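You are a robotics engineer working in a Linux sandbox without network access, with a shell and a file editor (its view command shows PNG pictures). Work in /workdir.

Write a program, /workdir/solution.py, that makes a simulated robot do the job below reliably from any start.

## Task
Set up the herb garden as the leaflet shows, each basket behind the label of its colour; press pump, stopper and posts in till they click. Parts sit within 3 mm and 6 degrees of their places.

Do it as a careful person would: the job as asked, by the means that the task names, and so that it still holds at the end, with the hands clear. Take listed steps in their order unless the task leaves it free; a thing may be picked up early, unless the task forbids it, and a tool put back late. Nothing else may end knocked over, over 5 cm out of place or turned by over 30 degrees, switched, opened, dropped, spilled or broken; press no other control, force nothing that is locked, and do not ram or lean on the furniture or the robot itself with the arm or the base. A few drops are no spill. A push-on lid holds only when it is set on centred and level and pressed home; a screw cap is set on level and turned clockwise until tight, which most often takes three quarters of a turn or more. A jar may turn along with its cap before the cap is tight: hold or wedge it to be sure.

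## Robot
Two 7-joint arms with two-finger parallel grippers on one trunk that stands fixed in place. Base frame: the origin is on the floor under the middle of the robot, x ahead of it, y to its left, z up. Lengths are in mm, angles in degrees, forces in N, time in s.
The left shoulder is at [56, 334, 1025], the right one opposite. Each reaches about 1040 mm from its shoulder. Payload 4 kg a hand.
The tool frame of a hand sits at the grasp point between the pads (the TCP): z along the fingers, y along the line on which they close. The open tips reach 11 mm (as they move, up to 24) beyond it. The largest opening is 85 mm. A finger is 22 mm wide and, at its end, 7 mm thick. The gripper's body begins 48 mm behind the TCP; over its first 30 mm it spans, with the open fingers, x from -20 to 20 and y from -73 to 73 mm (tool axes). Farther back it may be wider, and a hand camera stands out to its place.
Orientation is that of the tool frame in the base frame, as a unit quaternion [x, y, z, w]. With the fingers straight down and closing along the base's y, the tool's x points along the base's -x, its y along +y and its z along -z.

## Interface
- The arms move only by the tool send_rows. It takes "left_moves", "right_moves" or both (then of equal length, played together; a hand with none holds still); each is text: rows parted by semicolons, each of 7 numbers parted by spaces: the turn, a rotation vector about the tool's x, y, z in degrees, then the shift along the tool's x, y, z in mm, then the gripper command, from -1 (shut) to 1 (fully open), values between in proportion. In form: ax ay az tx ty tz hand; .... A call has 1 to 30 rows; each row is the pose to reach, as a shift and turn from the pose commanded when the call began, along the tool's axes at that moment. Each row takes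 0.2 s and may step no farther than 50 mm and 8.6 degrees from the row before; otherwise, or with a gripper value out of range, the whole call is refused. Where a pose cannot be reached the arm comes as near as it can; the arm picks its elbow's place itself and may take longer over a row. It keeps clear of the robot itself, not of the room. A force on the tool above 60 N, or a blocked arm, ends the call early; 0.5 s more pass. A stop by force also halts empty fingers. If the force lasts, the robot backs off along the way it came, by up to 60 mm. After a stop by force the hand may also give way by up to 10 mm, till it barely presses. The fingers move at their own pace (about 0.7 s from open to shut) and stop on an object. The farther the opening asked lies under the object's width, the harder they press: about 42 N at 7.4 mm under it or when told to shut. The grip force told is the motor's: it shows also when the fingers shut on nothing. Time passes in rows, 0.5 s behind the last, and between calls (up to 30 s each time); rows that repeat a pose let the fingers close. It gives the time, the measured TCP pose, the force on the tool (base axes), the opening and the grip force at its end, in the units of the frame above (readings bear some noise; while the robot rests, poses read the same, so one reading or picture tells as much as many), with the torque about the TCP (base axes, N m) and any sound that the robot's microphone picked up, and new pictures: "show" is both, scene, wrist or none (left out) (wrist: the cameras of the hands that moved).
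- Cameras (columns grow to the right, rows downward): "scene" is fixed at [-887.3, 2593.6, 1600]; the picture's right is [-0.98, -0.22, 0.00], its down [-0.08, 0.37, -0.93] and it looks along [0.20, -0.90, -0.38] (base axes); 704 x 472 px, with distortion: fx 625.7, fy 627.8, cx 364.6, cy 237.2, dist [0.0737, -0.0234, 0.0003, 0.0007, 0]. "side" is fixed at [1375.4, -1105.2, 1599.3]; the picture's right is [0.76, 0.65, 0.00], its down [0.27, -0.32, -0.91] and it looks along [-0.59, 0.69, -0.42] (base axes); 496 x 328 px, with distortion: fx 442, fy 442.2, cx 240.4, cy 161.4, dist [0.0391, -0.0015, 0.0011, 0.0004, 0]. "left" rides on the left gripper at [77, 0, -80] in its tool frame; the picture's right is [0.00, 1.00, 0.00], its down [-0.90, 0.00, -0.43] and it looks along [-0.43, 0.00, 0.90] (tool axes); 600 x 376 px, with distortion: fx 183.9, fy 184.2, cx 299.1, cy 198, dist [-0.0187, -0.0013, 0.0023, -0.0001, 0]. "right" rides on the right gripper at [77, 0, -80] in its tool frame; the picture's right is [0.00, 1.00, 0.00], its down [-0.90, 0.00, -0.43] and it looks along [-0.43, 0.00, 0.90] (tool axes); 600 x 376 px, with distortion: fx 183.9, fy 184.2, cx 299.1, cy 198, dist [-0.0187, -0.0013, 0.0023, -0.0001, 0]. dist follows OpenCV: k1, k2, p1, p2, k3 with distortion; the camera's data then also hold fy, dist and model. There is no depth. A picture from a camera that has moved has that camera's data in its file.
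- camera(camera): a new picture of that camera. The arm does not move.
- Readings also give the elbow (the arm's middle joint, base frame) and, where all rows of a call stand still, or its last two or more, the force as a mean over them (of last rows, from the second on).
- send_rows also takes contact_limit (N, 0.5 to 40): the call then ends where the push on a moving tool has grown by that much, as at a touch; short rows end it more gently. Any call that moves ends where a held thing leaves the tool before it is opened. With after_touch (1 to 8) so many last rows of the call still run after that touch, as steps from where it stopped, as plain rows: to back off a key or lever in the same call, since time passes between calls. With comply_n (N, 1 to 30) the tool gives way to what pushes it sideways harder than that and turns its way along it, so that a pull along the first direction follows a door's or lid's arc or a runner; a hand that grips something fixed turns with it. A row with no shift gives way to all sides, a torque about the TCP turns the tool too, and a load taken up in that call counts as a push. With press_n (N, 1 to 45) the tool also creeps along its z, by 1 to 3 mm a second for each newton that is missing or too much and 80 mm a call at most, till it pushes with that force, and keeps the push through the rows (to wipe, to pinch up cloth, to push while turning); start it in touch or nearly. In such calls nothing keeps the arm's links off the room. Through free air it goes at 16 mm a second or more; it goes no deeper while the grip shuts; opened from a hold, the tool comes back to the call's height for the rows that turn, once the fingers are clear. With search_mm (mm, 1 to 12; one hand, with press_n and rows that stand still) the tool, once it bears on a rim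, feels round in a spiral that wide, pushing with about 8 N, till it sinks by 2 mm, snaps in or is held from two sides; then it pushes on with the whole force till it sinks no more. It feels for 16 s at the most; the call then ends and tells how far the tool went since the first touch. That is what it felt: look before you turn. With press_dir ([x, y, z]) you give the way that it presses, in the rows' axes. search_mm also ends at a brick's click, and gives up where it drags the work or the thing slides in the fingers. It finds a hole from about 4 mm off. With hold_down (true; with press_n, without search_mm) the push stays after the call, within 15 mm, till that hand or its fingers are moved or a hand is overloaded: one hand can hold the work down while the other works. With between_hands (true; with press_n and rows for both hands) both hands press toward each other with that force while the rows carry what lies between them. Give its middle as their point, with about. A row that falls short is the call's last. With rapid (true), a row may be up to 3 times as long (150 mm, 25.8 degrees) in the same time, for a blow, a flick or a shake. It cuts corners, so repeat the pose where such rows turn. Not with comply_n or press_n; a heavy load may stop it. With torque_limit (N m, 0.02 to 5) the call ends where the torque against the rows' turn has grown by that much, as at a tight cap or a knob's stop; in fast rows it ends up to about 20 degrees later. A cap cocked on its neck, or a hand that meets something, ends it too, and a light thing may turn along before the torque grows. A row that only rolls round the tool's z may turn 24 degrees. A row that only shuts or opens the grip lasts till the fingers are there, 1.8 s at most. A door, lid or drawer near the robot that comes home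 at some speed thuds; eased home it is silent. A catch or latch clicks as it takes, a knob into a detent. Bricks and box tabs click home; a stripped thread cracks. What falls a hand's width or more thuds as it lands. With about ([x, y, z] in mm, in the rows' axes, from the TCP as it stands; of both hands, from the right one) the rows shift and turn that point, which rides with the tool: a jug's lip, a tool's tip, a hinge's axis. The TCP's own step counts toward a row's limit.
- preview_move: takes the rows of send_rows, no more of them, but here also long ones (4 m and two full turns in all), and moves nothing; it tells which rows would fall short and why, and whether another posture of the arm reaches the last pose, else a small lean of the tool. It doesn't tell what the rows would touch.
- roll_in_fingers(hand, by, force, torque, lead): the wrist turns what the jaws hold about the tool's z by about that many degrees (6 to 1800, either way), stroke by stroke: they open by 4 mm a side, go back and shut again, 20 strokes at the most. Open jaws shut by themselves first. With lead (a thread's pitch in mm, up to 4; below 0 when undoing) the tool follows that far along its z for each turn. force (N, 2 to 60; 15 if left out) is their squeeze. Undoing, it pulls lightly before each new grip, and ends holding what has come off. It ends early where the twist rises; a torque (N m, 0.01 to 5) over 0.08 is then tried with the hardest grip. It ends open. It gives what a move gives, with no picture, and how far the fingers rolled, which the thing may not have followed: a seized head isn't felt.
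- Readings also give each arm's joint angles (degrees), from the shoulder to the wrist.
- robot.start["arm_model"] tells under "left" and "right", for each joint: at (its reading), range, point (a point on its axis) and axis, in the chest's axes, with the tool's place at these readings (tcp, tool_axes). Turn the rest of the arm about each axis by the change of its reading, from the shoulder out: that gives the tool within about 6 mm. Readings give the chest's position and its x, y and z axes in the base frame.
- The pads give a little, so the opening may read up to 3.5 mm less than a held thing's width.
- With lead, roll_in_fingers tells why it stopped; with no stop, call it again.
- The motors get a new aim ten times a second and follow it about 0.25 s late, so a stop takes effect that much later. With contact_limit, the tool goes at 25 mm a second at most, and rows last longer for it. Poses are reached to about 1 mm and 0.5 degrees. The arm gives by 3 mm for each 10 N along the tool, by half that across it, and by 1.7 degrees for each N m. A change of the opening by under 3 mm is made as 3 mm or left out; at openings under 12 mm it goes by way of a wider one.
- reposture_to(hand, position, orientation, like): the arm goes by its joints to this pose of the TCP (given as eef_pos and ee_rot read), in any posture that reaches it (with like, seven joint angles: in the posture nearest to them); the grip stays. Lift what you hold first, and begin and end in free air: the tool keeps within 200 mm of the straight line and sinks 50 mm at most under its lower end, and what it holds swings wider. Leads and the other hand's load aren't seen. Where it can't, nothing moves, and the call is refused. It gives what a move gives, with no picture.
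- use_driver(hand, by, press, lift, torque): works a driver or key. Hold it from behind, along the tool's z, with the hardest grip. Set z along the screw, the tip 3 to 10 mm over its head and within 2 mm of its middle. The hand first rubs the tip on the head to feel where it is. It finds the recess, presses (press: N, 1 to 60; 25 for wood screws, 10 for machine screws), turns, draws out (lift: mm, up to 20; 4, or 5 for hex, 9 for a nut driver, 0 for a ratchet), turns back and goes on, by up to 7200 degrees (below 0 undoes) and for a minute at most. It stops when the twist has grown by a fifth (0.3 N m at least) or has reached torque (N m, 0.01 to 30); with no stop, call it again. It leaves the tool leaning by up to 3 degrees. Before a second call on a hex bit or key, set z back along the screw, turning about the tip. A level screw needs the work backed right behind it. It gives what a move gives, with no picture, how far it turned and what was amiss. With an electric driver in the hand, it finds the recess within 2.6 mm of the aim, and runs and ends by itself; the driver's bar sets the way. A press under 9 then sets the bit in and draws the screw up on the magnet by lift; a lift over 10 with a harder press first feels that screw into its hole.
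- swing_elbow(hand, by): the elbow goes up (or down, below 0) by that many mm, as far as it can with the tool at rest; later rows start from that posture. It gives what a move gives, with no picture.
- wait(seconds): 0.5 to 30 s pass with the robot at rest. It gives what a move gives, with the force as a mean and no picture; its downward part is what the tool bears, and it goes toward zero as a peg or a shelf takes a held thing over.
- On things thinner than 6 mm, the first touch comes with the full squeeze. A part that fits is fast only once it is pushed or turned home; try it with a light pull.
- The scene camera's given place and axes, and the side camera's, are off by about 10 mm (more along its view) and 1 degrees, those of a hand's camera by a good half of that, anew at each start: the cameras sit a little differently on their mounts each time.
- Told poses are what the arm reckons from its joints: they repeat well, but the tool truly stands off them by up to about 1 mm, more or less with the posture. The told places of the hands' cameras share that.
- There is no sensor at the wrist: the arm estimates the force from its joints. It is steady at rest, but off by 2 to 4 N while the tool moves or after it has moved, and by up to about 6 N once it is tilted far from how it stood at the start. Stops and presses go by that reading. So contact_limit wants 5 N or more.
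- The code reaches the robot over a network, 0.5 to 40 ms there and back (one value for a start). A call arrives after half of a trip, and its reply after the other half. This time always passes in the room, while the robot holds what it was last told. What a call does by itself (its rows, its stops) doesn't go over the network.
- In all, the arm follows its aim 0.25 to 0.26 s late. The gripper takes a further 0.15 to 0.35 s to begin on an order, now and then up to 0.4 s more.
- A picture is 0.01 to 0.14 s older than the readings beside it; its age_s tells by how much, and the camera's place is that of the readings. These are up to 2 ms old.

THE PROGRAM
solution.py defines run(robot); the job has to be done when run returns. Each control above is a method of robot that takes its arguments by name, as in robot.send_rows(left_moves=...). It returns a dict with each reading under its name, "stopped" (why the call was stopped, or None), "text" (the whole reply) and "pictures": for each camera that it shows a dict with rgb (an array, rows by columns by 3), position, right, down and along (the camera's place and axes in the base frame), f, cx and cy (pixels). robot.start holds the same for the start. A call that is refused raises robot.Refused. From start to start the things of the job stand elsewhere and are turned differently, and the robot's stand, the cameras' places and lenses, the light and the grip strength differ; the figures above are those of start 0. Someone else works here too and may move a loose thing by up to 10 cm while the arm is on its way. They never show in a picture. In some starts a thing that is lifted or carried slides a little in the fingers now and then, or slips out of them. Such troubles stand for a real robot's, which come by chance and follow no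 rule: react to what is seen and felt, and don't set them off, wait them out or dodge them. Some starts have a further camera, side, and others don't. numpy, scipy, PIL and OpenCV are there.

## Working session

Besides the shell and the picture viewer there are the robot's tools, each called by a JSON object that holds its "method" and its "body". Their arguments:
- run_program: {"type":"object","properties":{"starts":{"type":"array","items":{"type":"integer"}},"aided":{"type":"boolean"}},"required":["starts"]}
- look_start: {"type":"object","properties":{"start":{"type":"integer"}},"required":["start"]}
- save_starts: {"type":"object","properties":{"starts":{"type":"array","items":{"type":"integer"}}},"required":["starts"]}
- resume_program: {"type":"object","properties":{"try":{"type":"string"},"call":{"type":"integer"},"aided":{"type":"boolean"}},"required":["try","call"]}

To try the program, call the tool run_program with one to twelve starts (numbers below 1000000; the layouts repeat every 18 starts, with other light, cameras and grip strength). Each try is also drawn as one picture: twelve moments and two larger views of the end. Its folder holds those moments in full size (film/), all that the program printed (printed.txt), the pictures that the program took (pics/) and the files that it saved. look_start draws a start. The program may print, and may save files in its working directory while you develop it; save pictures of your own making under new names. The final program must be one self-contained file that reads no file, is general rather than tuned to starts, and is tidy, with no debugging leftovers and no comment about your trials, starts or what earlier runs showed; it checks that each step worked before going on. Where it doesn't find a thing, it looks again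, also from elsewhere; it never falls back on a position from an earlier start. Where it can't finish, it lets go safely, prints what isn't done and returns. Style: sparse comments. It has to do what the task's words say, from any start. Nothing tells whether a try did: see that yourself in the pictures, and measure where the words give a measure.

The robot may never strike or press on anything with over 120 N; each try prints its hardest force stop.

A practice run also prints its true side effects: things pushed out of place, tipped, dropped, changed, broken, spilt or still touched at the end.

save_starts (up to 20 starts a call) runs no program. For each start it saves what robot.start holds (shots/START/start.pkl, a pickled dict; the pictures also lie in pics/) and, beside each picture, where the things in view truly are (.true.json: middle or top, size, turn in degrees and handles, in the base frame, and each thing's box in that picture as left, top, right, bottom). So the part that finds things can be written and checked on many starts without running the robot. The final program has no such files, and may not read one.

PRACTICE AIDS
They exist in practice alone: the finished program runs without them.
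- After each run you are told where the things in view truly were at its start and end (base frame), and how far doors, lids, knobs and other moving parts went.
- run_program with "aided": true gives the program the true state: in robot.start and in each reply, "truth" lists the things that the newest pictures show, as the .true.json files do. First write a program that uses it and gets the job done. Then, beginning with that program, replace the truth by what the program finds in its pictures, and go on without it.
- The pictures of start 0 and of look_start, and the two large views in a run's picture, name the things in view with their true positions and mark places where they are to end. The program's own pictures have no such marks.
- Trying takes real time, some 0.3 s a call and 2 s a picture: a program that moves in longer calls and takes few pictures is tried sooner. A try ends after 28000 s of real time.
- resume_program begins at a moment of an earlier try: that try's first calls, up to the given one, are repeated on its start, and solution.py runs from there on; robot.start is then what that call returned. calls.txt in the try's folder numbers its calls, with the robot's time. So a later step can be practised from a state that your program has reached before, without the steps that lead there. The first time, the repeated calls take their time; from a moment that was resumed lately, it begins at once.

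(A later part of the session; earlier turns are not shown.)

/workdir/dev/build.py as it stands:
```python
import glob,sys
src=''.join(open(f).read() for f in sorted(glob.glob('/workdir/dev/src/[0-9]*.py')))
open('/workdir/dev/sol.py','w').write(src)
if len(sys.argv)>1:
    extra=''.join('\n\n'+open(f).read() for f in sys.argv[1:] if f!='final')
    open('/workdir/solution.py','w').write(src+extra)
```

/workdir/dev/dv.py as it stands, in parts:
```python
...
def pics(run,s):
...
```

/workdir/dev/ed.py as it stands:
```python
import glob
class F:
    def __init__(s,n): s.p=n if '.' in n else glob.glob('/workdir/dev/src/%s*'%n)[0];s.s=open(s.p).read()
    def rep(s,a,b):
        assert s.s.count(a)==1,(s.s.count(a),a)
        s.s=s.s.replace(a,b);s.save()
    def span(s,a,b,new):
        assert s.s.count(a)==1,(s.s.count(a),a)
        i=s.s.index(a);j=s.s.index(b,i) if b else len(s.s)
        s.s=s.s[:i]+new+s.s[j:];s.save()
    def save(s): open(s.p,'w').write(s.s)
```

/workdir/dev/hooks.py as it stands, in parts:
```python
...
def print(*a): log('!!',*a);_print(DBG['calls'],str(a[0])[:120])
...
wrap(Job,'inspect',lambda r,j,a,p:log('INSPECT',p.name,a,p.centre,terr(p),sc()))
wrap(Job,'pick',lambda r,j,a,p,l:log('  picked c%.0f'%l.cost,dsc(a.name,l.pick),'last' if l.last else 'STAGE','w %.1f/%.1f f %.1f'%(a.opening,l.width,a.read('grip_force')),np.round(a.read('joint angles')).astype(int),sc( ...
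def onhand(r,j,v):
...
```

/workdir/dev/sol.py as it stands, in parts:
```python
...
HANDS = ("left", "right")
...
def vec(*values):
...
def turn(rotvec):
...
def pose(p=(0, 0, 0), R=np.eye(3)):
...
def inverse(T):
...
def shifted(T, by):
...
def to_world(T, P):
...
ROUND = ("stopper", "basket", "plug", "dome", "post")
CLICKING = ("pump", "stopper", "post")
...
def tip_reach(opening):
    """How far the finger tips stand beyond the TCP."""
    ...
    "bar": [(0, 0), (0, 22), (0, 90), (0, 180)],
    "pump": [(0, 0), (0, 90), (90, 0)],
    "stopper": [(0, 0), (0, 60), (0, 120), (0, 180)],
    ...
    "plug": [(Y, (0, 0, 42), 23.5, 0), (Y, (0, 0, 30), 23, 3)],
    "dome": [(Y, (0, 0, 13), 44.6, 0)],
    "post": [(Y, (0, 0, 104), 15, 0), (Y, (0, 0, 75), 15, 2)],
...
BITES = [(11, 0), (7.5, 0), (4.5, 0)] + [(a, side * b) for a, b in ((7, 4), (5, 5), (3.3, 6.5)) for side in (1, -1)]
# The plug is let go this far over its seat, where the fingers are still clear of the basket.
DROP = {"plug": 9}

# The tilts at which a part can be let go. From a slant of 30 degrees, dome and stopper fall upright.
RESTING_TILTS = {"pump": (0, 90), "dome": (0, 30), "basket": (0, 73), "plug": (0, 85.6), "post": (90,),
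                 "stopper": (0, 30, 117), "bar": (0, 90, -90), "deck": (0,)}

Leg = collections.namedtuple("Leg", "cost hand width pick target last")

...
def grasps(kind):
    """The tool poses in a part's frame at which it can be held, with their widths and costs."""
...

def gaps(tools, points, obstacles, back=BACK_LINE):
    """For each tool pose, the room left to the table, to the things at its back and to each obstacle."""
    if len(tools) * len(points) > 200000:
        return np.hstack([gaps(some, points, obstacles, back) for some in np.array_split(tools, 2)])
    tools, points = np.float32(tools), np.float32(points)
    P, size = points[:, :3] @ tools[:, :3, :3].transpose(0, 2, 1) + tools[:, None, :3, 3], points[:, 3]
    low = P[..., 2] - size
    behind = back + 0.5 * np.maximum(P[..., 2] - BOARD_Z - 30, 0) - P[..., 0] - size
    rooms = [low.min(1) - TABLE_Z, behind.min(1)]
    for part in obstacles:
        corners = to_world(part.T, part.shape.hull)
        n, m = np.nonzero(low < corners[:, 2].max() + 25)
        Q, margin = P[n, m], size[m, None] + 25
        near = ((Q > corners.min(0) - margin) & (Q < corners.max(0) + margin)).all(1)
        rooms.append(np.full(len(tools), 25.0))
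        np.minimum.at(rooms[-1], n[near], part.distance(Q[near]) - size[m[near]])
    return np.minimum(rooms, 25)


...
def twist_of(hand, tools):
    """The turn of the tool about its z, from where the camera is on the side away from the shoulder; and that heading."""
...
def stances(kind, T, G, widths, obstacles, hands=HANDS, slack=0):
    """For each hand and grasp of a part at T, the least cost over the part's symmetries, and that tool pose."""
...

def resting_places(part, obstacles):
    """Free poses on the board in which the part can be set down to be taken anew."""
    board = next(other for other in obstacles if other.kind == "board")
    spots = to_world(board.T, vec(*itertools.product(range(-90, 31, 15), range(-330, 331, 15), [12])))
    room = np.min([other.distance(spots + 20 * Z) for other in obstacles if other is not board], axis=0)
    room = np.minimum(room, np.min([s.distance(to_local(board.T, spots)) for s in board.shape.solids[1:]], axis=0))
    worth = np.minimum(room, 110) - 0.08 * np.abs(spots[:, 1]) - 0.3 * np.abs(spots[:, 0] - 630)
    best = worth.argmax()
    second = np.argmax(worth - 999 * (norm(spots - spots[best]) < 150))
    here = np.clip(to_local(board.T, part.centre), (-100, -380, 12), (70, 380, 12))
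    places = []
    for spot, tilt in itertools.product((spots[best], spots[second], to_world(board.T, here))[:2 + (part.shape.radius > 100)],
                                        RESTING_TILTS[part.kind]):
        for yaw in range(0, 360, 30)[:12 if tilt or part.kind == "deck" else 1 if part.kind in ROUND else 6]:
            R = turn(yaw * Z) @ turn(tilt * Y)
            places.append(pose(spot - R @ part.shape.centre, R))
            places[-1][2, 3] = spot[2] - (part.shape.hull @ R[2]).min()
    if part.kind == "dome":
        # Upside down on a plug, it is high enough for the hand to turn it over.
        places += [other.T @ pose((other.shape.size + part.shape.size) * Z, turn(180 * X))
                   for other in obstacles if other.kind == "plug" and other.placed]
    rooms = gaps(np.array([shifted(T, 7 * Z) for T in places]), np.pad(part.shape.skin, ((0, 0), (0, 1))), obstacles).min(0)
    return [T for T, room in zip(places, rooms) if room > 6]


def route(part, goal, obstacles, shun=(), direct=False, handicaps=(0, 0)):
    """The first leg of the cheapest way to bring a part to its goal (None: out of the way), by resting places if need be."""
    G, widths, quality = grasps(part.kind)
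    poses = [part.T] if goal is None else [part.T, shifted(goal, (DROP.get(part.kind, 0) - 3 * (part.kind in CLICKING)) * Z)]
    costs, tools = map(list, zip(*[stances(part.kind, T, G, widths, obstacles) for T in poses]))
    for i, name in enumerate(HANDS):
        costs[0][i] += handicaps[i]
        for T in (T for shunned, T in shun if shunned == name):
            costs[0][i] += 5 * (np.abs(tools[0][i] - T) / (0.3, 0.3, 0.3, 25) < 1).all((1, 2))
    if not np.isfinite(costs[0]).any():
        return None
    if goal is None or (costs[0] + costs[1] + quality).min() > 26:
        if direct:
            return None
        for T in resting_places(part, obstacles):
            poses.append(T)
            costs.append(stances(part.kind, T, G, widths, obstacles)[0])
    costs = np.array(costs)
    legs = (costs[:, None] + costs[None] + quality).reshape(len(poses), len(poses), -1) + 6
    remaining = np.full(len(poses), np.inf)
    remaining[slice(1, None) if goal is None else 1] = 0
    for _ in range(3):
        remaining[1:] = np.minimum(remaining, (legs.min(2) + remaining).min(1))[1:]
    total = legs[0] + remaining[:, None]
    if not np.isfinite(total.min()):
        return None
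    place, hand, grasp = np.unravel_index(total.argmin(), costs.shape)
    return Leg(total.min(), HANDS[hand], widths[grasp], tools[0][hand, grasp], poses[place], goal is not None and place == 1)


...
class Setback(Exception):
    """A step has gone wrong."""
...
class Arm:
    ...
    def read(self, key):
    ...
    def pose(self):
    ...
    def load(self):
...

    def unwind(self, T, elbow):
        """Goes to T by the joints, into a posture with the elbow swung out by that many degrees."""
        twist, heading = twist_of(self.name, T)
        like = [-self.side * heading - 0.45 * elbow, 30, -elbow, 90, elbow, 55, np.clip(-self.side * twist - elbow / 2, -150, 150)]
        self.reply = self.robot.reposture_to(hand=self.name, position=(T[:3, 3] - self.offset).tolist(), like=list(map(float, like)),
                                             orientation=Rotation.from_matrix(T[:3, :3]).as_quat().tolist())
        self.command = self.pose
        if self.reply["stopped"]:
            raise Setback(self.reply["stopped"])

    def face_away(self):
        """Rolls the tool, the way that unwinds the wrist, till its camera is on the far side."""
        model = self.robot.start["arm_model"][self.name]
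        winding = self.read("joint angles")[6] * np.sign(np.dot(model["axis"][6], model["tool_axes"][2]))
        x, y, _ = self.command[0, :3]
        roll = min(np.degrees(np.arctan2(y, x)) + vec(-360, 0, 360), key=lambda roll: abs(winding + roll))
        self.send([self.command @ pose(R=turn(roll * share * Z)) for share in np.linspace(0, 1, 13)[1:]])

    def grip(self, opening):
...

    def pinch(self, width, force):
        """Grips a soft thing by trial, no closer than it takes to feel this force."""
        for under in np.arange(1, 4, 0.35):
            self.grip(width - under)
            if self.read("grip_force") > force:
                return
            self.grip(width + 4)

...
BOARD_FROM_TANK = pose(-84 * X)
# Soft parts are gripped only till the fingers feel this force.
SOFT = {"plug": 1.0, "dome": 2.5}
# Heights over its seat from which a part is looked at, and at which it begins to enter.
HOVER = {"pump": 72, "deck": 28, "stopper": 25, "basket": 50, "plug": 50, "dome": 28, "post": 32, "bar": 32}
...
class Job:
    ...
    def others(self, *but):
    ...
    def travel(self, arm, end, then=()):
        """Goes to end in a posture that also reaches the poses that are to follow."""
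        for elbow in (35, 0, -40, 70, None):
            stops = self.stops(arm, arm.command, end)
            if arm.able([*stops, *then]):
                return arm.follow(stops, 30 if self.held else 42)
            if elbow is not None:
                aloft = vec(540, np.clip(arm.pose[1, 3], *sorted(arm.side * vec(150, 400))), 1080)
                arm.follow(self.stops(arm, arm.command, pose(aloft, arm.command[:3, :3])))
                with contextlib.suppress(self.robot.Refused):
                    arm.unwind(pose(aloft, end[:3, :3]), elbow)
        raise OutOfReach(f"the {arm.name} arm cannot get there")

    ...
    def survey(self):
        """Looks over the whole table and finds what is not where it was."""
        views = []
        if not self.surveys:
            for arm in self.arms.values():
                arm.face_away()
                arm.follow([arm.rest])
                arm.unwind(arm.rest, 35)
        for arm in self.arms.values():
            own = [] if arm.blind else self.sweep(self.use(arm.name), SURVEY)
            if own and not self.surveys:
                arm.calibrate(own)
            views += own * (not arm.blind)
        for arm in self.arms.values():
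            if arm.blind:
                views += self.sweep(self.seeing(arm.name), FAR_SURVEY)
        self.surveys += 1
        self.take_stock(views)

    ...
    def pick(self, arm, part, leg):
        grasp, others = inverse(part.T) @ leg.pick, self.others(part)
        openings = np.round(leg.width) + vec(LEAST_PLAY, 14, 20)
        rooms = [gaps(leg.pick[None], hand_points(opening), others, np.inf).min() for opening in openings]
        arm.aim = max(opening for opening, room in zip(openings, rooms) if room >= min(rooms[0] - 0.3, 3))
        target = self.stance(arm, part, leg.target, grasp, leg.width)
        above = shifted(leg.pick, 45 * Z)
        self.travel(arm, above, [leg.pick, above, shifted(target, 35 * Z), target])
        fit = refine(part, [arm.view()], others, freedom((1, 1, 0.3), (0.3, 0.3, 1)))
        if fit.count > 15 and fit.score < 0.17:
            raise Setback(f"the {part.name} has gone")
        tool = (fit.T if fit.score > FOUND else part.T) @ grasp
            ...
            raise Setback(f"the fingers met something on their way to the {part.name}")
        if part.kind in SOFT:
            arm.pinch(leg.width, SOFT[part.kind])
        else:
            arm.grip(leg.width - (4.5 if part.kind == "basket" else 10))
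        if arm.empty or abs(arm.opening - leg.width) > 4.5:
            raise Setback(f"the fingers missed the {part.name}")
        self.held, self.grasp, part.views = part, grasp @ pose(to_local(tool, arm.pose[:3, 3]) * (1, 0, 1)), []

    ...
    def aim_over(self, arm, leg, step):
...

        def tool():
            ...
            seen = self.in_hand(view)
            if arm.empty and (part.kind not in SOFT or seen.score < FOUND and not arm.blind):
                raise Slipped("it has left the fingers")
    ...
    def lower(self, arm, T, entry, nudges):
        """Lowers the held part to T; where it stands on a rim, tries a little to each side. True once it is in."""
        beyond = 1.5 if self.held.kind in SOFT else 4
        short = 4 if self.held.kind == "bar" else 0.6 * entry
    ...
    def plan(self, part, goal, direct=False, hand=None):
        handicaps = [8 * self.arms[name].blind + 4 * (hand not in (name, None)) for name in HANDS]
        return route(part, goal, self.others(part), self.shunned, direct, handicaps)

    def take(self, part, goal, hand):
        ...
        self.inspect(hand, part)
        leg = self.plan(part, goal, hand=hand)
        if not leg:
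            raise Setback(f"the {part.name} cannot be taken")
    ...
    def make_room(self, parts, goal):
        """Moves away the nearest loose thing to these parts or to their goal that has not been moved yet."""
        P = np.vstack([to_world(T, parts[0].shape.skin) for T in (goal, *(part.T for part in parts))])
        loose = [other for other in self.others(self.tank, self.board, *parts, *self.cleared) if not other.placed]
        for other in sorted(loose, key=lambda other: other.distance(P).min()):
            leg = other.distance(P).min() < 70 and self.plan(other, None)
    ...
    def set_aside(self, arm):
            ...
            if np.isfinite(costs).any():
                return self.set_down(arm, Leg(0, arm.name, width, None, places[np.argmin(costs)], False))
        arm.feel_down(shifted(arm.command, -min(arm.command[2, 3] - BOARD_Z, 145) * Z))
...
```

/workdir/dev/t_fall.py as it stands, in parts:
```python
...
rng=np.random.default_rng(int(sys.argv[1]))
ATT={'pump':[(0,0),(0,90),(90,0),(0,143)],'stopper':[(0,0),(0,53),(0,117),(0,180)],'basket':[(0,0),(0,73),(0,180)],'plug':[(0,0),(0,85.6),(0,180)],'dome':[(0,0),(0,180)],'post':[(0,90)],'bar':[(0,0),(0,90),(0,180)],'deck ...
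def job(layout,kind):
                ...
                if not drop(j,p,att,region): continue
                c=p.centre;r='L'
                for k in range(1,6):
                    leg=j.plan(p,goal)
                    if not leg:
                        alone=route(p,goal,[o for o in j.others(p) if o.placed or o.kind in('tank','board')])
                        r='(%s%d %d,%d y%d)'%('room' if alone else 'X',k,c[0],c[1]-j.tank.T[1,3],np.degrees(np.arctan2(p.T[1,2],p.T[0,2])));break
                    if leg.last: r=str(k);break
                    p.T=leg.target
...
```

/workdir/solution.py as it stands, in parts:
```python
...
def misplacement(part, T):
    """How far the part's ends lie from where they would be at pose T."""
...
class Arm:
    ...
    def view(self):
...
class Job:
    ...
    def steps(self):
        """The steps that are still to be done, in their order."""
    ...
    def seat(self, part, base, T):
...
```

```bash
cd /workdir/dev && cp -r src src_v1 && python - <<'EOF'
from ed import F
a=F('70')
a.span('    def unwind(self, T, elbow):','    def face_away','''    def unwind(self, T, *elbows):
        """Goes to T by the joints, with the elbow swung out by the first of these angles that can be had."""
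        twist, heading = twist_of(self.name, T)
        for elbow in elbows:
            like = vec(-self.side * heading - 0.45 * elbow, 30, -elbow, 90, elbow, 55, np.clip(-self.side * twist - elbow / 2, -150, 150))
            try:
                self.reply = self.robot.reposture_to(hand=self.name, position=(T[:3, 3] - self.offset).tolist(), like=like.tolist(),
                                                     orientation=Rotation.from_matrix(T[:3, :3]).as_quat().tolist())
            except self.robot.Refused:
                continue
            self.command = self.pose
            if self.reply["stopped"]:
                raise Setback(self.reply["stopped"])
            return

''')
a.rep('''    def pinch(self, width, force):
        """Grips a soft thing by trial, no closer than it takes to feel this force."""
        for under in np.arange(1, 4, 0.35):
            self.grip(width - under)
            if self.read("grip_force") > force:''','''    def pinch(self, width):
        """Grips a soft thing by trial, no closer than it takes to feel it."""
        for under in np.arange(1, 4, 0.35):
            self.grip(width - under)
            if self.read("grip_force") > 1:''')
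j=F('80')
j.rep('''                with contextlib.suppress(self.robot.Refused):
                    arm.unwind(pose(aloft, end[:3, :3]), elbow)
''','''                arm.unwind(pose(aloft, end[:3, :3]), elbow)
''')
j.rep('arm.unwind(arm.rest, 35)','arm.unwind(arm.rest, 35, 0, 70)')
j.rep('''# Soft parts are gripped only till the fingers feel this force.
SOFT = {"plug": 1.0, "dome": 2.5}
''','''# How far under its width a part is gripped. A plug is gripped by feel.
SQUEEZE = {"pump": 10, "deck": 10, "stopper": 10, "basket": 4.5, "dome": 3.5, "post": 10, "bar": 10}
''')
j.rep('''        if part.kind in SOFT:
            arm.pinch(leg.width, SOFT[part.kind])
        else:
            arm.grip(leg.width - (4.5 if part.kind == "basket" else 10))
        if arm.empty or abs(arm.opening - leg.width) > 4.5:
''','''        least = part.shape.size.min() / 2 if leg.rough else leg.width
        if part.kind in SQUEEZE:
            arm.grip(least - SQUEEZE[part.kind])
        else:
            arm.pinch(leg.width)
        if arm.empty or not least - 4.5 < arm.opening < leg.width + 4.5:
''')
j.rep('(part.kind not in SOFT or seen.score','(part.kind != "plug" or seen.score')
j.rep('beyond = 1.5 if self.held.kind in SOFT else 4','beyond = 1.5 if self.held.kind in ("plug", "dome") else 4')
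j.rep('''        return route(part, goal, self.others(part), self.shunned, direct, handicaps)
''','''        leg = route(part, goal, self.others(part), self.shunned, handicaps, direct)
        if leg or direct or part.kind not in STURDY:
            return leg
        return route(part, None, self.others(part), self.shunned, handicaps, rough=True)
''')
j.rep('Leg(0, arm.name, width, None, places[np.argmin(costs)], False)','Leg(0, arm.name, width, None, places[np.argmin(costs)], False, False)')
p=F('60')
p.rep('"dome": [(Y, (0, 0, 13), 44.6, 0)],','"dome": [(Y, (0, 0, 17), 44.6, 0)],')
p.rep('''# The plug is let go''','''# These parts bear being gripped anyhow, to get them out of a tight spot.
STURDY = ("pump", "stopper")
# The plug is let go''')
p.rep('"cost hand width pick target last"','"cost hand width pick target last rough"')
p.rep('''def gaps(tools''','''def rough_grasps(part):
    """Grasps from above that suit no faces of the part, but take it as it lies."""
    P, found = to_world(part.T, part.shape.skin) - part.centre, []
    for yaw, sideways, forward in itertools.product(range(-90, 90, 15), range(-30, 31, 10), range(0, 31, 6)):
        R = turn(sideways * X) @ turn(-forward * Y) @ orientation(yaw, 0)
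        across = P @ R[:, 1]
        width = np.ptp(across)
        for beside, past in itertools.product((-9, -4.5, 0, 4.5, 9), (6, 0)):
            tcp = part.centre + R @ (beside, across.min() + width / 2, past - tip_reach(width))
            found.append((inverse(part.T) @ pose(tcp, R), width, width / 4 + (beside / 4) ** 2 - past / 2))
    return tuple(np.array(column) for column in zip(*found))


def gaps(tools''')
p.rep('''def resting_places(part, obstacles):''','''def resting_places(part, obstacles, as_it_lies=False):''')
p.span('    places = []\n','            places.append(pose(spot','''    spots = (spots[best], spots[second], to_world(board.T, here))[:2 + (part.shape.radius > 100)]
    tilts = [part.T[:3, :3]] if as_it_lies else [turn(tilt * Y) for tilt in RESTING_TILTS[part.kind]]
    places = []
    for spot, tilt in itertools.product(spots, tilts):
        for yaw in range(0, 360, 30)[:12 if tilt[2, 2] < 1 or part.kind == "deck" else 1 if part.kind in ROUND else 6]:
            R = turn(yaw * Z) @ tilt
''')
p.span('def route(','    costs = np.array(costs)','''def route(part, goal, obstacles, shun=(), handicaps=(0, 0), direct=False, rough=False):
    """The first leg of the cheapest way to bring a part to its goal (None: out of the way), by resting places if need be."""
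    G, widths, quality = rough_grasps(part) if rough else grasps(part.kind)
    first, tools = stances(part.kind, part.T, G, widths, obstacles)
    for i, name in enumerate(HANDS):
        first[i] += handicaps[i]
        for T in (T for shunned, T in shun if shunned == name):
            first[i] += 5 * (np.abs(tools[i] - T) / (0.3, 0.3, 0.3, 25) < 1).all((1, 2))
    if np.isinf(first.min()):
        return None
    if goal is None:
        best = np.argsort(first.min(0) + quality)[:60]
        G, widths, quality, first, tools = G[best], widths[best], quality[best], first[:, best], tools[:, best]
    poses = [part.T] if goal is None else [part.T, shifted(goal, (DROP.get(part.kind, 0) - 3 * (part.kind in CLICKING)) * Z)]
    costs = [first] + [stances(part.kind, T, G, widths, obstacles)[0] for T in poses[1:]]
    if goal is None or (first + costs[1] + quality).min() > 26:
        if direct:
            return None
        for T in resting_places(part, obstacles, rough):
            poses.append(T)
            costs.append(stances(part.kind, T, G, widths, obstacles)[0])
''')
p.rep('tools[0][hand, grasp], poses[place], goal is not None and place == 1)','tools[hand, grasp], poses[place], goal is not None and place == 1, rough)')
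F('55').rep('"pump": [(0, 0), (0, 90), (90, 0)],','"pump": [(0, 0), (0, 90), (90, 0), (149, 0)],')
t=F('t_fall.py')
t.rep("(90,0),(0,143)]","(90,0),(149,0)]")
t.rep("if leg.last: r=str(k);break","if leg.rough: rough='r'\n                    if leg.last: r=rough+str(k);break")
t.rep("c=p.centre;r='L'","c=p.centre;r='L';rough=''")
t.rep("r='(%s%d %d,%d y%d)'%('room'","r='(%s%s%d %d,%d y%d)'%(rough,'room'")
EOF
time python t_fall.py 1 10 pump
```

```text
pump (0, 0) board 1 1 1 1 1 1 1 1 2 1
pump (0, 0) table 1 1 1 1 1 1 1 1 r2 1
pump (0, 0) tank 1 2 r2 2 r2 1 r2 r2 1 r2
pump (0, 90) board 1 2 r3 2 2 2 2 2 2 1
pump (0, 90) table 1 r2 r2 1 1 2 2 2 1 r2
pump (0, 90) tank 2 r3 2 r2 r2 r2 r2 r3 r3 r2
pump (90, 0) board 2 r3 2 r3 r3 2 2 r3 2 2
pump (90, 0) table 2 r3 r3 2 r3 2 r3 2 2 2
pump (90, 0) tank r3 r3 r3 2 r3 r3 2 r3 r3 r3
Still running in the background as job /tmp/bash_jobs.1000/2c84edf449b8 (pid 22369).
```

```bash
cat /tmp/bash_jobs.1000/2c84edf449b8/stdout | tail -5; cat /tmp/bash_jobs.1000/2c84edf449b8/stderr | tail; ps aux | grep t_fall | head -3
```

```text
pump (0, 90) tank 2 r3 2 r2 r2 r2 r2 r3 r3 r2
pump (90, 0) board 2 r3 2 r3 r3 2 2 r3 2 2
pump (90, 0) table 2 r3 r3 2 r3 2 r3 2 2 2
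pump (90, 0) tank r3 r3 r3 2 r3 r3 2 r3 r3 r3
pump (149, 0) board L L L L L (X1 800,-163 y174) L L L L
agent    22645  0.0  0.0   4320  2684 ?        S    12:27   0:00 grep t_fall
```

```bash
kill -- -$(cat /tmp/bash_jobs.1000/2c84edf449b8/pid); cd /workdir/dev && python - <<'EOF'
from ed import F
p=F('60')
p.span('# The tilts at which a part can be let go.','Leg = ','''# The turns about its x and y at which a part can be let go. From a slant of 30 degrees, dome and stopper fall upright.
RESTING_TILTS = {
    "pump": [(0, 0), (0, 90), (90, 0)],
    "deck": [(0, 0)],
    "stopper": [(0, 0), (0, 30), (0, 117)],
    "basket": [(0, 0), (0, 73)],
    "plug": [(0, 0), (0, 85.6)],
    "dome": [(0, 0), (0, 30)],
    "post": [(0, 90)],
    "bar": [(0, 0), (0, 90), (0, -90)],
}

''')
p.rep('[turn(tilt * Y) for tilt in RESTING_TILTS[part.kind]]','[turn((*tilt, 0)) for tilt in RESTING_TILTS[part.kind]]')
j=F('80')
j.rep('''        if leg or direct or part.kind not in STURDY:
            return leg
        return route(part, None, self.others(part), self.shunned, handicaps, rough=True)
''','''        if not leg and goal is None and part.kind in STURDY:
            return route(part, None, self.others(part), self.shunned, handicaps, rough=True)
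        return leg
''')
j.rep('''        leg = self.plan(part, goal, hand=hand)
''','''        leg = self.plan(part, goal, hand=hand) or part.kind in STURDY and self.plan(part, None, hand=hand)
''')
j.rep('''        """Moves away the nearest loose thing to these parts or to their goal that has not been moved yet."""''',
'''        """Moves a sturdy part out of its tight spot, or else the loose thing nearest to the parts or their goal; each once."""''')
j.rep('''        loose = [other for other in self.others(self.tank, self.board, *parts, *self.cleared) if not other.placed]
''','''        loose = [other for other in self.others(self.tank, self.board, *self.cleared)
                 if not other.placed and (other not in parts or other.kind in STURDY)]
''')
t=F('t_fall.py')
t.rep("leg=j.plan(p,goal)\n","leg=j.plan(p,goal)\n                    if not leg and not rough and kind in STURDY: leg=j.plan(p,None);rough='m'\n")
EOF
(timeout 560 python t_fall.py 1 6 pump:3 > ../tmp/f1.txt 2>&1 &); sleep 5; timeout 550 python t_fall.py 2 6 dome > ../tmp/f2.txt 2>&1; cat ../tmp/f1.txt ../tmp/f2.txt
```

```text
pump (149, 0) board 3 r4 3 3 3 3
pump (149, 0) table r4 r4 3 3 r4 r4
pump (149, 0) tank r4 3 3 r4 r4 r4
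dome (0, 0) board 1 1 1 1 1 1
dome (0, 0) table 1 1 1 1 1 1
dome (0, 0) deck 1 1 1 1 1 1
dome (0, 180) board 3 3 3 3 3 3
```

```bash
cd /workdir/dev && cp final_v1.py ../solution.py && diff -r src_v1 src | grep -c '^[<>]' && cat ../tmp/f2.txt && cat t_plan.py x_drop.py res.py mkres.py; ps aux | grep t_fall | grep -v grep
```

```text
133
dome (0, 0) board 1 1 1 1 1 1
dome (0, 0) table 1 1 1 1 1 1
dome (0, 0) deck 1 1 1 1 1 1
dome (0, 180) board 3 3 3 3 3 3
from dv import *
import json
def layout(s):
    if os.path.exists(f'/workdir/tmp/det{s}.pkl'):
        S=[Part(*a) for a in pickle.load(open(f'/workdir/tmp/det{s}.pkl','rb'))];return S[1:]+S[:1]
    tr={}
    for k in range(s,78,18):
      for f in glob.glob(f'/workdir/shots/{k}/pics/*.true.json'):
        for t in json.load(open(f))['things']:
            if t['name'] in KIND and not any(n==t['name'] and norm(vec(*c)-t['centre'])<8 for n,c in tr): tr[t['name'],tuple(t['centre'])]=t
    S=[]
    for t in tr.values():
        p=Part(KIND[t['name']],COL.get(t['name']),tpose(t));p.truth=t;c=p.centre
        if t['tilt'] and p.kind in('plug','dome','bar'):
            R=turn(t['tilt']*X) if p.kind!='bar' else p.T[:3,:3]@turn(-t['tilt']*Y)
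            if p.kind=='plug' and t['tilt']>80: R=turn(t['tilt']*Y*(1 if s==7 else 0)+t['tilt']*X*(s!=7))
            p.T=pose(c-R@p.shape.centre,R)
        S.append(p)
    if not any(p.kind=='board' for p in S):
        y=max(p.centre[1] for p in S if p.kind=='post')+398;S.append(Part('board',None,pose((670,y,720))))
    B=[p for p in S if p.kind=='board'][0]
    return [p for p in S if p.kind!='tank']+[Part('tank',None,B.T@pose((84,0,12)))]
def desc(h,T): return '%s tilt%d tw%d d%d'%(h[0],angle(T[:3,2],-Z)*np.sign(T[2,0]+.01),twist_of(h,T)[0],norm(wrist_of(h,T)))
if __name__=='__main__':
  print(len(hand_points(40)),(hand_points(40)[:,1][:PAD_POINTS+2].round()).tolist()[-6:],{k:len(grasps(k)[0]) for k in HOLDS})
  for s in map(int,sys.argv[1:]):
    S=layout(s);tk=S[-1].T;dk=tk@pose((0,0,58));t0=time.time();out=[]
    steps=[('pump',None,tk@pose((*CRADLE,6))),('deck',None,dk),('stopper',None,dk@pose((*FILLER_SEAT,5)))]
    for k,z in(('basket',-25),('plug',-21),('dome',14)): steps+=[(k,c if k=='basket' else None,dk@pose((*at,z))) for c,at in zip(BASKET_COLOURS,BASKET_SEATS)]
    steps+=[('post',None,tk@pose((*at,47))) for at in POST_SEATS]+[('bar',None,tk@pose((0,0,168)))]
    for k,c,goal in steps:
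        txt=''
        for n in range(5):
            C=[(route(p,goal,[o for o in S if o is not p]),p) for p in S if p.kind==k and p.colour==c and not p.placed]
            C=[x for x in C if x[0]]
            if not C: txt+=' NONE';break
            L,p=min(C,key=lambda x:x[0].cost);G=inverse(p.T)@L.pick;ob=[o for o in S if o is not p]
            cs,tl=stances(k,L.target,G[None],vec(L.width),ob,[L.hand])
            pts=np.vstack([hand_points(round(L.width)),np.c_[to_local(G,p.shape.skin),0*p.shape.skin[:,0]]])
            w=way(L.hand,L.pick,tl[0,0],pts,ob)
            txt+=' [%.0f %s > %s %s]'%(L.cost,desc(L.hand,L.pick),desc(L.hand,tl[0,0])[2:],'NOWAY' if w is None else 'z%d'%max(T[2,3] for T in w))
            p.T=L.target
            if L.last: p.T=goal;p.placed=True;break
        if len(sys.argv)<4 or 'NO' in txt or txt.count('[')>(3 if k=='pump' else 1) or L.cost>27: print('  ',k,txt)
    print('start',s,len(S),'%.0fs'%(time.time()-t0))
wrap(Job,'press_home',lambda r,j,h,p,s:log('  HOME',p.name,p.placed))
_tr=Job.travel
def _travel(j,arm,end,then=()):
    if 'rng' not in DBG:
        DBG['rng']=r=np.random.default_rng(int(abs(j.robot.start['left_eef_pos'][0]*10+j.robot.start['right_eef_pos'][1]*1000)))
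        DBG['due']={k:r.integers(n) for k,n in dict(pump=1,deck=1,stopper=1,basket=3,plug=3,dome=3,post=2,bar=1).items() if r.random()<(0.8 if k=='pump' else .5)};log('DUE',DBG['due'])
    p,r=j.held,DBG['rng']
    if p and p.kind in DBG['due'] and norm(end[:2,3]-j.tank.centre[:2])<150 and end[2,3]>810 and sum(q.placed for q in j.parts if q.kind==p.kind)==DBG['due'][p.kind]:
        del DBG['due'][p.kind]
        if r.random()<.5 or not arm.able(j.stops(arm,arm.command,end)): _tr(j,arm,end,then)
        else:
            poses=arm.path(j.stops(arm,arm.command,end),30);arm.follow(poses[:max(1,int(len(poses)*r.uniform(.4,1)))])
        log('DROP',p.name,to_local(j.tank.T,(arm.pose@inverse(j.grasp))[:3,3]))
        arm.grip(arm.opening+8);raise Slipped('dropped on purpose')
    return _tr(j,arm,end,then)
Job.travel=_travel
ATTEMPTS=8

STATE=[('tank', None, [[0.99999, 0.00296, 0.00119, 750.95848], [-0.00296, 0.99999, 0.00246, 36.57392], [-0.00118, -0.00246, 1.0, 730.96374], [0.0, 0.0, 0.0, 1.0]]), ('board', None, [[0.99999, 0.00296, 0.00119, 666.94462], [-0.00296, 0.99999, 0.00246, 36.79328], [-0.00118, -0.00246, 1.0, 719.06323], [0.0, 0.0, 0.0, 1.0]]), ('deck', None, [[0.99998, -0.0042, 0.0039, 750.53132], [0.00418, 0.99998, 0.00477, 37.06002], [-0.00392, -0.00476, 0.99998, 788.76329], [0.0, 0.0, 0.0, 1.0]]), ('bar', None, [[-0.92734, -0.01967, -0.3737, 521.9422], [0.0206, -0.99979, 0.0015, 216.1793], [-0.37365, -0.00631, 0.92755, 728.73639], [0.0, 0.0, 0.0, 1.0]]), ('basket', 'green', [[0.99998, -0.0042, 0.0039, 736.18004], [0.00418, 0.99998, 0.00477, 101.69974], [-0.00392, -0.00476, 0.99998, 763.51372], [0.0, 0.0, 0.0, 1.0]]), ('basket', 'purple', [[0.99998, -0.0042, 0.0039, 736.97799], [0.00418, 0.99998, 0.00477, 36.23008], [-0.00392, -0.00476, 0.99998, 763.81943], [0.0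, 0.0, 0.0, 1.0]]), ('basket', 'yellow', [[0.99998, -0.0042, 0.0039, 737.60954], [0.00418, 0.99998, 0.00477, -27.52927], [-0.00392, -0.00476, 0.99998, 764.12358], [0.0, 0.0, 0.0, 1.0]]), ('pump', None, [[0.99999, 0.00296, 0.00119, 774.46551], [-0.00296, 0.99999, 0.00246, 36.51905], [-0.00118, -0.00246, 1.0, 736.9359], [0.0, 0.0, 0.0, 1.0]]), ('stopper', None, [[0.99998, -0.0042, 0.0039, 780.81932], [0.00418, 0.99998, 0.00477, -26.7893], [-0.00392, -0.00476, 0.99998, 793.95001], [0.0, 0.0, 0.0, 1.0]]), ('plug', None, [[0.99998, -0.0042, 0.0039, 737.01318], [0.00418, 0.99998, 0.00477, -27.8481], [-0.00392, -0.00476, 0.99998, 768.12321], [0.0, 0.0, 0.0, 1.0]]), ('plug', None, [[0.99998, -0.0042, 0.0039, 737.03952], [0.00418, 0.99998, 0.00477, 35.64474], [-0.00392, -0.00476, 0.99998, 767.81919], [0.0, 0.0, 0.0, 1.0]]), ('plug', None, [[0.99998, -0.0042, 0.0039, 736.1609], [0.00418, 0.99998, 0.00477, 100.39918], [-0.00392, -0.00476, 0.99998, 767.51614], [0.0, 0.0, 0.0, 1.0]]), ('dome', None, [[-1.0, 0.00112, 0.0, 624.26867], [0.00112, 1.0, 0.0, -458.07494], [-0.0, 0.0, -1.0, 752.1173], [0.0, 0.0, 0.0, 1.0]]), ('dome', None, [[0.99998, -0.0042, 0.0039, 736.29285], [0.00418, 0.99998, 0.00477, 36.1157], [-0.00392, -0.00476, 0.99998, 802.81869], [0.0, 0.0, 0.0, 1.0]]), ('dome', None, [[0.99998, -0.0042, 0.0039, 737.10949], [0.00418, 0.99998, 0.00477, 101.79771], [-0.00392, -0.00476, 0.99998, 802.51296], [0.0, 0.0, 0.0, 1.0]]), ('post', None, [[1.0, -6e-05, -0.0, 684.43159], [6e-05, 1.0, -0.0, -360.91961], [0.0, 0.0, 1.0, 732.71428], [0.0, 0.0, 0.0, 1.0]]), ('post', None, [[1.0, -0.0, -0.0, 759.32646], [0.0, 1.0, -0.0, -360.70019], [0.0, 0.0, 1.0, 732.1844], [0.0, 0.0, 0.0, 1.0]])]
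CAL={'left': ([2.5392, 3.5969, -9.7849, -0.7575, 0.3574, -0.2115], [0.9097, 0.8915, 0.8386]), 'right': ([3.8295, -3.4057, -6.7317, 0.4332, 0.3114, -0.1625], [0.8667, 0.8215, 0.7608])}
_w=Job.work
def work(j):
    for h,a in j.arms.items():
        a.mount,a.gain=map(np.array,CAL[h]);a.offset=a.view().offset;a.command=a.pose
    for k,c,T in STATE:
        p=next(p for p in j.parts if (p.kind,p.colour)==(k,c) and p.T is None);p.T=np.array(T)
    for s in j.steps():
        for p in j.others():
            if (p.kind,p.colour)==s[:2] and not p.placed and (s.base.placed or s.base is j.tank) and misplacement(p,s.base.T@s.seat)<4: p.seat(s.base,p.T);break
    j.surveys=1;sv=j.survey
    def first(): j.survey=sv
    j.survey=first
    pass
    _w(j)
Job.work=work
# python mkres.py run start call -> res.py (state of the job at the first picture at/after that call); build with hooks.py res.py
import sys,pickle,numpy as np
run,s,call=map(int,sys.argv[1:4])
C=pickle.load(open(f'/workdir/runs/{run:03d}_start{s}/pics.pkl','rb'));last={c['hand']:c for c in C}
c=[c for c in C if c['call']>call][0]
state=[(k,col,np.round(T,5).tolist()) for k,col,T in c['parts']]
cal={h:(last[h]['mount'].round(4).tolist(),last[h]['gain'].round(4).tolist()) for h in last}
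open('/workdir/dev/res.py','w').write(f'''
STATE={state!r}
CAL={cal!r}
_w=Job.work
def work(j):
    for h,a in j.arms.items():
        a.mount,a.gain=map(np.array,CAL[h]);a.offset=a.view().offset;a.command=a.pose
    for k,c,T in STATE:
        p=next(p for p in j.parts if (p.kind,p.colour)==(k,c) and p.T is None);p.T=np.array(T)
    for s in j.steps():
        for p in j.others():
            if (p.kind,p.colour)==s[:2] and not p.placed and (s.base.placed or s.base is j.tank) and misplacement(p,s.base.T@s.seat)<4: j.seat(p,s.base,p.T);break
    j.surveys=1;sv=j.survey
    def first(): j.survey=sv
    j.survey=first
    {sys.argv[4] if len(sys.argv)>4 else 'pass'}
    _w(j)
Job.work=work
''')
```

```bash
cd /workdir/dev && python build.py && (timeout 1500 python t_fall.py 3 4 stopper dome:1 > ../tmp/f2.txt 2>&1 &) ; sleep 4; timeout 560 python t_plan.py 0 1 2 3 4 5 6 7 8 9 10 11 12 13 15 16 17 2>&1 | cut -c1-230
```

```text
(no output)
```

```bash
cd /workdir/dev; ps aux | grep "t_fall\|t_plan" | grep -v grep | cut -c1-200; cat ../tmp/f2.txt; (nohup python -u t_plan.py 0 1 2 3 4 5 6 7 8 9 10 11 12 13 15 16 17 > ../tmp/p1.txt 2>&1 &); sleep 240; cut -c1-230 ../tmp/p1.txt
```

```text
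agent    23001  0.0  0.0   7696  3112 ?        S    14:12   0:00 timeout 1500 python t_fall.py 3 4 stopper dome:1
stopper (0, 0) board 1 1 1 1
stopper (0, 0) table 1 1 1 1
stopper (0, 0) deck 1 1 1 1
stopper (0, 53) board 1 1 1 r2
stopper (0, 53) table 1 1 r2 2
stopper (0, 53) deck 1 1 1 1
stopper (0, 117) board 3 2 3 2
stopper (0, 117) table r3 2 2 3
stopper (0, 117) deck 3 3 2 2
stopper (0, 180) board 3 (mroom1 795,-151 y-7) 3 3
stopper (0, 180) table (mX1 831,3 y102) 3 3 3
stopper (0, 180) deck 3 3 3 3
499 [-20.0, -20.0, -20.0, -20.0, 27.0, 27.0] {'pump': 1292, 'deck': 298, 'stopper': 374, 'basket': 343, 'plug': 648, 'dome': 324, 'post': 451, 'bar': 749}
start 0 17 30s
start 1 17 30s
start 2 17 28s
   pump  [29 l tilt50 tw8 d332 > tilt-40 tw-149 d590 z875]
start 3 17 21s
start 4 17 30s
start 5 17 23s
   deck  [20 l tilt10 tw34 d636 > tilt10 tw-67 d690 z810] [10 l tilt30 tw33 d574 > tilt29 tw31 d671 z868]
start 6 17 21s
   deck  [22 l tilt0 tw-81 d663 > tilt0 tw84 d720 z811] [9 l tilt19 tw-6 d613 > tilt20 tw21 d676 z869]
   plug  [28 r tilt25 tw-16 d681 > tilt24 tw7 d479 z810] [16 r tilt-5 tw5 d649 > tilt80 tw4 d469 z903]
```

```bash
cd /workdir && for s in 100 101 104; do echo == $s; grep -n -A4 "DROP" runs/038_start$s/log.txt | cut -c1-170 | tail -7; done; python - <<'EOF'
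import pickle
for s,c in((100,277),(101,171),(104,75)):
    C=pickle.load(open(f'/workdir/runs/038_start{s}/pics.pkl','rb'));print(s,[x['call'] for x in C if x['call']>c][:3])
    print(open(f'/workdir/runs/038_start{s}/calls.txt').read().split('\n')[c-2:c+9])
EOF
sleep 200; cut -c1-230 tmp/p1.txt | tail -22; tail -4 tmp/f2.txt
```

```text
== 100
31-[243 p61 604s]    down left -0.8 xy [-0.3 -0.3] load [-0.4  0.5  1.6] w 69.8 
--
40:[275 p67 668s] DROP stopper [ 31.7 -64.9  87.3]
41-[277 p67 675s] !! stopper: dropped on purpose
42-[330 p83 756s] stock [] [] steps left 13 
43-[330 p83 756s] !! stopper: no stopper can be reached
44-[382 p99 840s] stock [] [] steps left 13 
== 101
20:[169 p42 491s] DROP pump [23.8 -0.5 78.2]
21-[171 p42 494s] !! pump: dropped on purpose
22-[228 p58 587s] stock [] ['OFF pump [737.3   5.2 763.9] 11'] steps left 15 
23-[236 p60 613s] INSPECT deck left [736.4 197.4 745.9] err[-0.6  0.4 -0.1] tilt 0/0 yaw -92.0/-92 deck 0.55/1072
24-[241 p61 620s]    down left -0.1 xy [-0.3  0.2] load [-0.1 -0.1  0.2] w 70.3 
== 104
8:[73 p19 272s] DROP pump [-29.   14.2 114.3]
9-[75 p19 275s] !! pump: dropped on purpose
10-[130 p35 366s] stock [] [] steps left 15 
11-[130 p35 366s] !! pump: no pump can be reached
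12-[182 p51 450s] stock [] [] steps left 15 
100 [283, 286, 289]
['276 376.4 s send_rows', '277 377.4 s wait', '278 378.5 s send_rows', '279 379.5 s wait', '280 381.7 s send_rows', '281 381.7 s preview_move', '282 385.7 s send_rows', '283 385.7 s camera', '284 385.7 s preview_move', '285 388.0 s send_rows', '286 388.0 s camera']
101 [181, 184, 187]
['170 274.2 s send_rows', '171 275.2 s wait', '172 276.3 s send_rows', '173 277.4 s wait', '174 278.3 s send_rows', '175 279.3 s wait', '176 281.5 s send_rows', '177 281.5 s preview_move', '178 285.7 s send_rows', '179 285.7 s preview_move', '180 287.7 s send_rows']
104 [83, 86, 89]
['74 128.4 s send_rows', '75 129.4 s wait', '76 130.6 s send_rows', '77 131.6 s wait', '78 133.7 s send_rows', '79 133.7 s preview_move', '80 138.5 s send_rows', '81 138.5 s preview_move', '82 140.4 s send_rows', '83 140.4 s camera', '84 140.5 s preview_move']
start 1 17 30s
start 2 17 28s
   pump  [29 l tilt50 tw8 d332 > tilt-40 tw-149 d590 z875]
start 3 17 21s
start 4 17 30s
start 5 17 23s
   deck  [20 l tilt10 tw34 d636 > tilt10 tw-67 d690 z810] [10 l tilt30 tw33 d574 > tilt29 tw31 d671 z868]
start 6 17 21s
   deck  [22 l tilt0 tw-81 d663 > tilt0 tw84 d720 z811] [9 l tilt19 tw-6 d613 > tilt20 tw21 d676 z869]
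   plug  [28 r tilt25 tw-16 d681 > tilt24 tw7 d479 z810] [16 r tilt-5 tw5 d649 > tilt80 tw4 d469 z903]
start 7 17 62s
   deck  [19 l tilt5 tw1 d669 > tilt10 tw-53 d651 z867] [10 r tilt30 tw82 d529 > tilt30 tw-29 d656 z868]
start 8 17 27s
   deck  [19 l tilt9 tw8 d678 > tilt9 tw37 d590 z870] [10 l tilt30 tw-69 d559 > tilt29 tw27 d645 z868]
start 9 17 19s
start 10 17 21s
start 11 17 28s
   dome  NONE
start 12 16 15s
start 13 17 29s
start 15 17 32s
start 16 17 24s
stopper (0, 180) table (mX1 831,3 y102) 3 3 3
stopper (0, 180) deck 3 3 3 3
dome (0, 180) board 3 3 3 3
dome (0, 180) table 3 3 3 3
```

```bash
cd /workdir/dev && tail -3 ../tmp/p1.txt | cut -c1-200; pkill -f t_fall.py; cat > mkres2.py <<'EOF'
# python mkres2.py run:start:call:kind ... -> res.py choosing the state by robot time; ends once that kind is placed
import sys,pickle,numpy as np
D={}
for a in sys.argv[1:]:
    run,s,call,kind=a.split(':');run,s,call=int(run),int(s),int(call);d=f'/workdir/runs/{run:03d}_start{s}/'
    C=pickle.load(open(d+'pics.pkl','rb'));last={c['hand']:c for c in C};c=[c for c in C if c['call']>call][0]
    t=float(open(d+'calls.txt').read().split('\n')[call-1].split()[1])
    D[t]=([(k,col,np.round(T,5).tolist()) for k,col,T in c['parts']],{h:(last[h]['mount'].round(4).tolist(),last[h]['gain'].round(4).tolist()) for h in last},kind)
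open('/workdir/dev/res.py','w').write(f'''
RES={D!r}
class Enough(Exception): pass
_w=Job.work
def work(j):
    STATE,CAL,kind=RES[min(RES,key=lambda t:abs(t-j.robot.start['time_s']))]
    for h,a in j.arms.items():
        a.mount,a.gain=map(np.array,CAL[h]);a.offset=a.view().offset;a.command=a.pose
    for k,c,T in STATE:
        p=next(p for p in j.parts if (p.kind,p.colour)==(k,c) and p.T is None);p.T=np.array(T)
    for s in j.steps():
        for p in j.others():
            if (p.kind,p.colour)==s[:2] and not p.placed and (s.base.placed or s.base is j.tank) and misplacement(p,s.base.T@s.seat)<4: j.seat(p,s.base,p.T);break
    j.surveys=1;adv=j.advance
    def advance(step):
        adv(step)
        if not any(s.kind==kind for s in j.steps()): raise Enough
    j.advance=advance
    with contextlib.suppress(Enough): _w(j)
Job.work=work
''')
EOF
python mkres2.py 38:104:80:pump 38:101:176:pump 38:100:282:stopper && sed -i "s/'last' if l.last else 'STAGE'/'last' if l.last else 'ROUGH' if l.rough else 'STAGE'/" hooks.py && python build.py hooks.py res.py && python -c "
import ast;ast.parse(open('/workdir/solution.py').read())"
```

```text
start 13 17 29s
start 15 17 32s
start 16 17 24s
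```

{"method": "resume_program", "body": {"try": "038_start104", "call": 80, "aided": true}}

```text
start 104: the program ran to its end; ended at 310 s after 115 calls; force stops 0; side effects: none; picture: runs/044_start104/film.png
truly, at the start (base frame, mm): grow deck middle [754.0, 439.0, 746.0], turned -11.0 degrees; basil basket middle [765.0, -175.0, 756.0], turned -90.0 degrees; peat plug middle [715.0, -142.0, 755.0], turned -74.0 degrees; clear dome middle [554.0, -200.0, 747.0], turned 7.0 degrees; thyme basket middle [765.0, -247.0, 756.0], turned -90.0 degrees; peat plug middle [855.0, -24.0, 743.0], turned 49.0 degrees; clear dome middle [722.0, -375.0, 735.0], turned -102.0 degrees; dill basket middle [765.0, -103.0, 756.0], turned -90.0 degrees; peat plug middle [635.0, -290.0, 755.0], turned -167.0 degrees; clear dome middle [632.0, -196.0, 747.0], turned 11.0 degrees; light bar middle [570.0, 355.0, 740.0], turned -90.0 degrees; water pump middle [566.0, 171.0, 745.0], turned -90.0 degrees; filler stopper middle [629.0, 328.0, 743.0], turned -161.0 degrees; lamp post middle [760.0, -313.0, 801.0], turned -90.0 degrees; lamp post middle [685.0, -313.0, 801.0], turned -90.0 degrees
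truly, at the end (base frame, mm): grow deck middle [754.0, 439.0, 746.0], turned -11.0 degrees; basil basket middle [765.0, -175.0, 756.0], turned -90.0 degrees; peat plug middle [715.0, -142.0, 755.0], turned -74.0 degrees; clear dome middle [554.0, -200.0, 747.0], turned 7.0 degrees; thyme basket middle [765.0, -247.0, 756.0], turned -90.0 degrees; peat plug middle [855.0, -24.0, 743.0], turned 49.0 degrees; clear dome middle [722.0, -375.0, 735.0], turned -102.0 degrees; dill basket middle [765.0, -103.0, 756.0], turned -90.0 degrees; peat plug middle [635.0, -290.0, 755.0], turned -167.0 degrees; clear dome middle [632.0, -196.0, 747.0], turned 11.0 degrees; light bar middle [570.0, 355.0, 740.0], turned -90.0 degrees; water pump middle [777.0, 85.0, 756.0], turned -90.0 degrees; filler stopper middle [629.0, 328.0, 743.0], turned -161.0 degrees; lamp post middle [760.0, -313.0, 801.0], turned -90.0 degrees; lamp post middle [685.0, -313.0, 801.0], turned -90.0 degrees
115 Not done: deck, stopper, green basket, purple basket, yellow basket, plug, plug, plug, dome, dome, dome, post, post, bar
```

{"method": "resume_program", "body": {"try": "038_start101", "call": 176, "aided": true}}

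```text
start 101: the program ran to its end; ended at 670 s after 228 calls; force stops 0; side effects: none; picture: runs/045_start101/film.png
truly, at the start (base frame, mm): grow deck middle [737.0, 197.0, 746.0], turned -92.0 degrees; basil basket middle [765.0, -325.0, 756.0], turned -90.0 degrees; peat plug middle [652.0, -284.0, 755.0], turned 50.0 degrees; clear dome middle [519.0, -159.0, 743.0], turned -70.0 degrees; thyme basket middle [765.0, -397.0, 756.0], turned -90.0 degrees; peat plug middle [850.0, -296.0, 743.0], turned -118.0 degrees; clear dome middle [634.0, -505.0, 744.0], turned -170.0 degrees; dill basket middle [765.0, -253.0, 756.0], turned -90.0 degrees; peat plug middle [705.0, -426.0, 755.0], turned -116.0 degrees; clear dome middle [723.0, -523.0, 735.0], turned 38.0 degrees; light bar middle [570.0, 205.0, 740.0], turned -90.0 degrees; water pump middle [632.0, 304.0, 745.0], turned -139.0 degrees; filler stopper middle [555.0, 37.0, 743.0], turned 49.0 degrees; lamp post middle [760.0, -463.0, 801.0], turned -90.0 degrees; lamp post middle [685.0, -463.0, 801.0], turned -90.0 degrees; garden board middle [670.0, -65.0, 735.0], turned -90.0 degrees
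truly, at the end (base frame, mm): grow deck middle [737.0, 197.0, 746.0], turned -92.0 degrees; basil basket middle [765.0, -325.0, 756.0], turned -90.0 degrees; peat plug middle [652.0, -284.0, 755.0], turned 50.0 degrees; clear dome middle [519.0, -159.0, 743.0], turned -70.0 degrees; thyme basket middle [765.0, -397.0, 756.0], turned -90.0 degrees; peat plug middle [850.0, -296.0, 743.0], turned -118.0 degrees; clear dome middle [634.0, -505.0, 744.0], turned -169.0 degrees; dill basket middle [765.0, -253.0, 756.0], turned -90.0 degrees; peat plug middle [705.0, -426.0, 755.0], turned -116.0 degrees; clear dome middle [723.0, -523.0, 735.0], turned 38.0 degrees; light bar middle [570.0, 205.0, 740.0], turned -90.0 degrees; water pump middle [777.0, -65.0, 756.0], turned -90.0 degrees; filler stopper middle [555.0, 37.0, 743.0], turned 49.0 degrees; lamp post middle [760.0, -463.0, 801.0], turned -90.0 degrees; lamp post middle [685.0, -463.0, 801.0], turned -90.0 degrees
120 pump: it has left the fingers
228 Not done: deck, stopper, green basket, purple basket, yellow basket, plug, plug, plug, dome, dome, dome, post, post, bar
```

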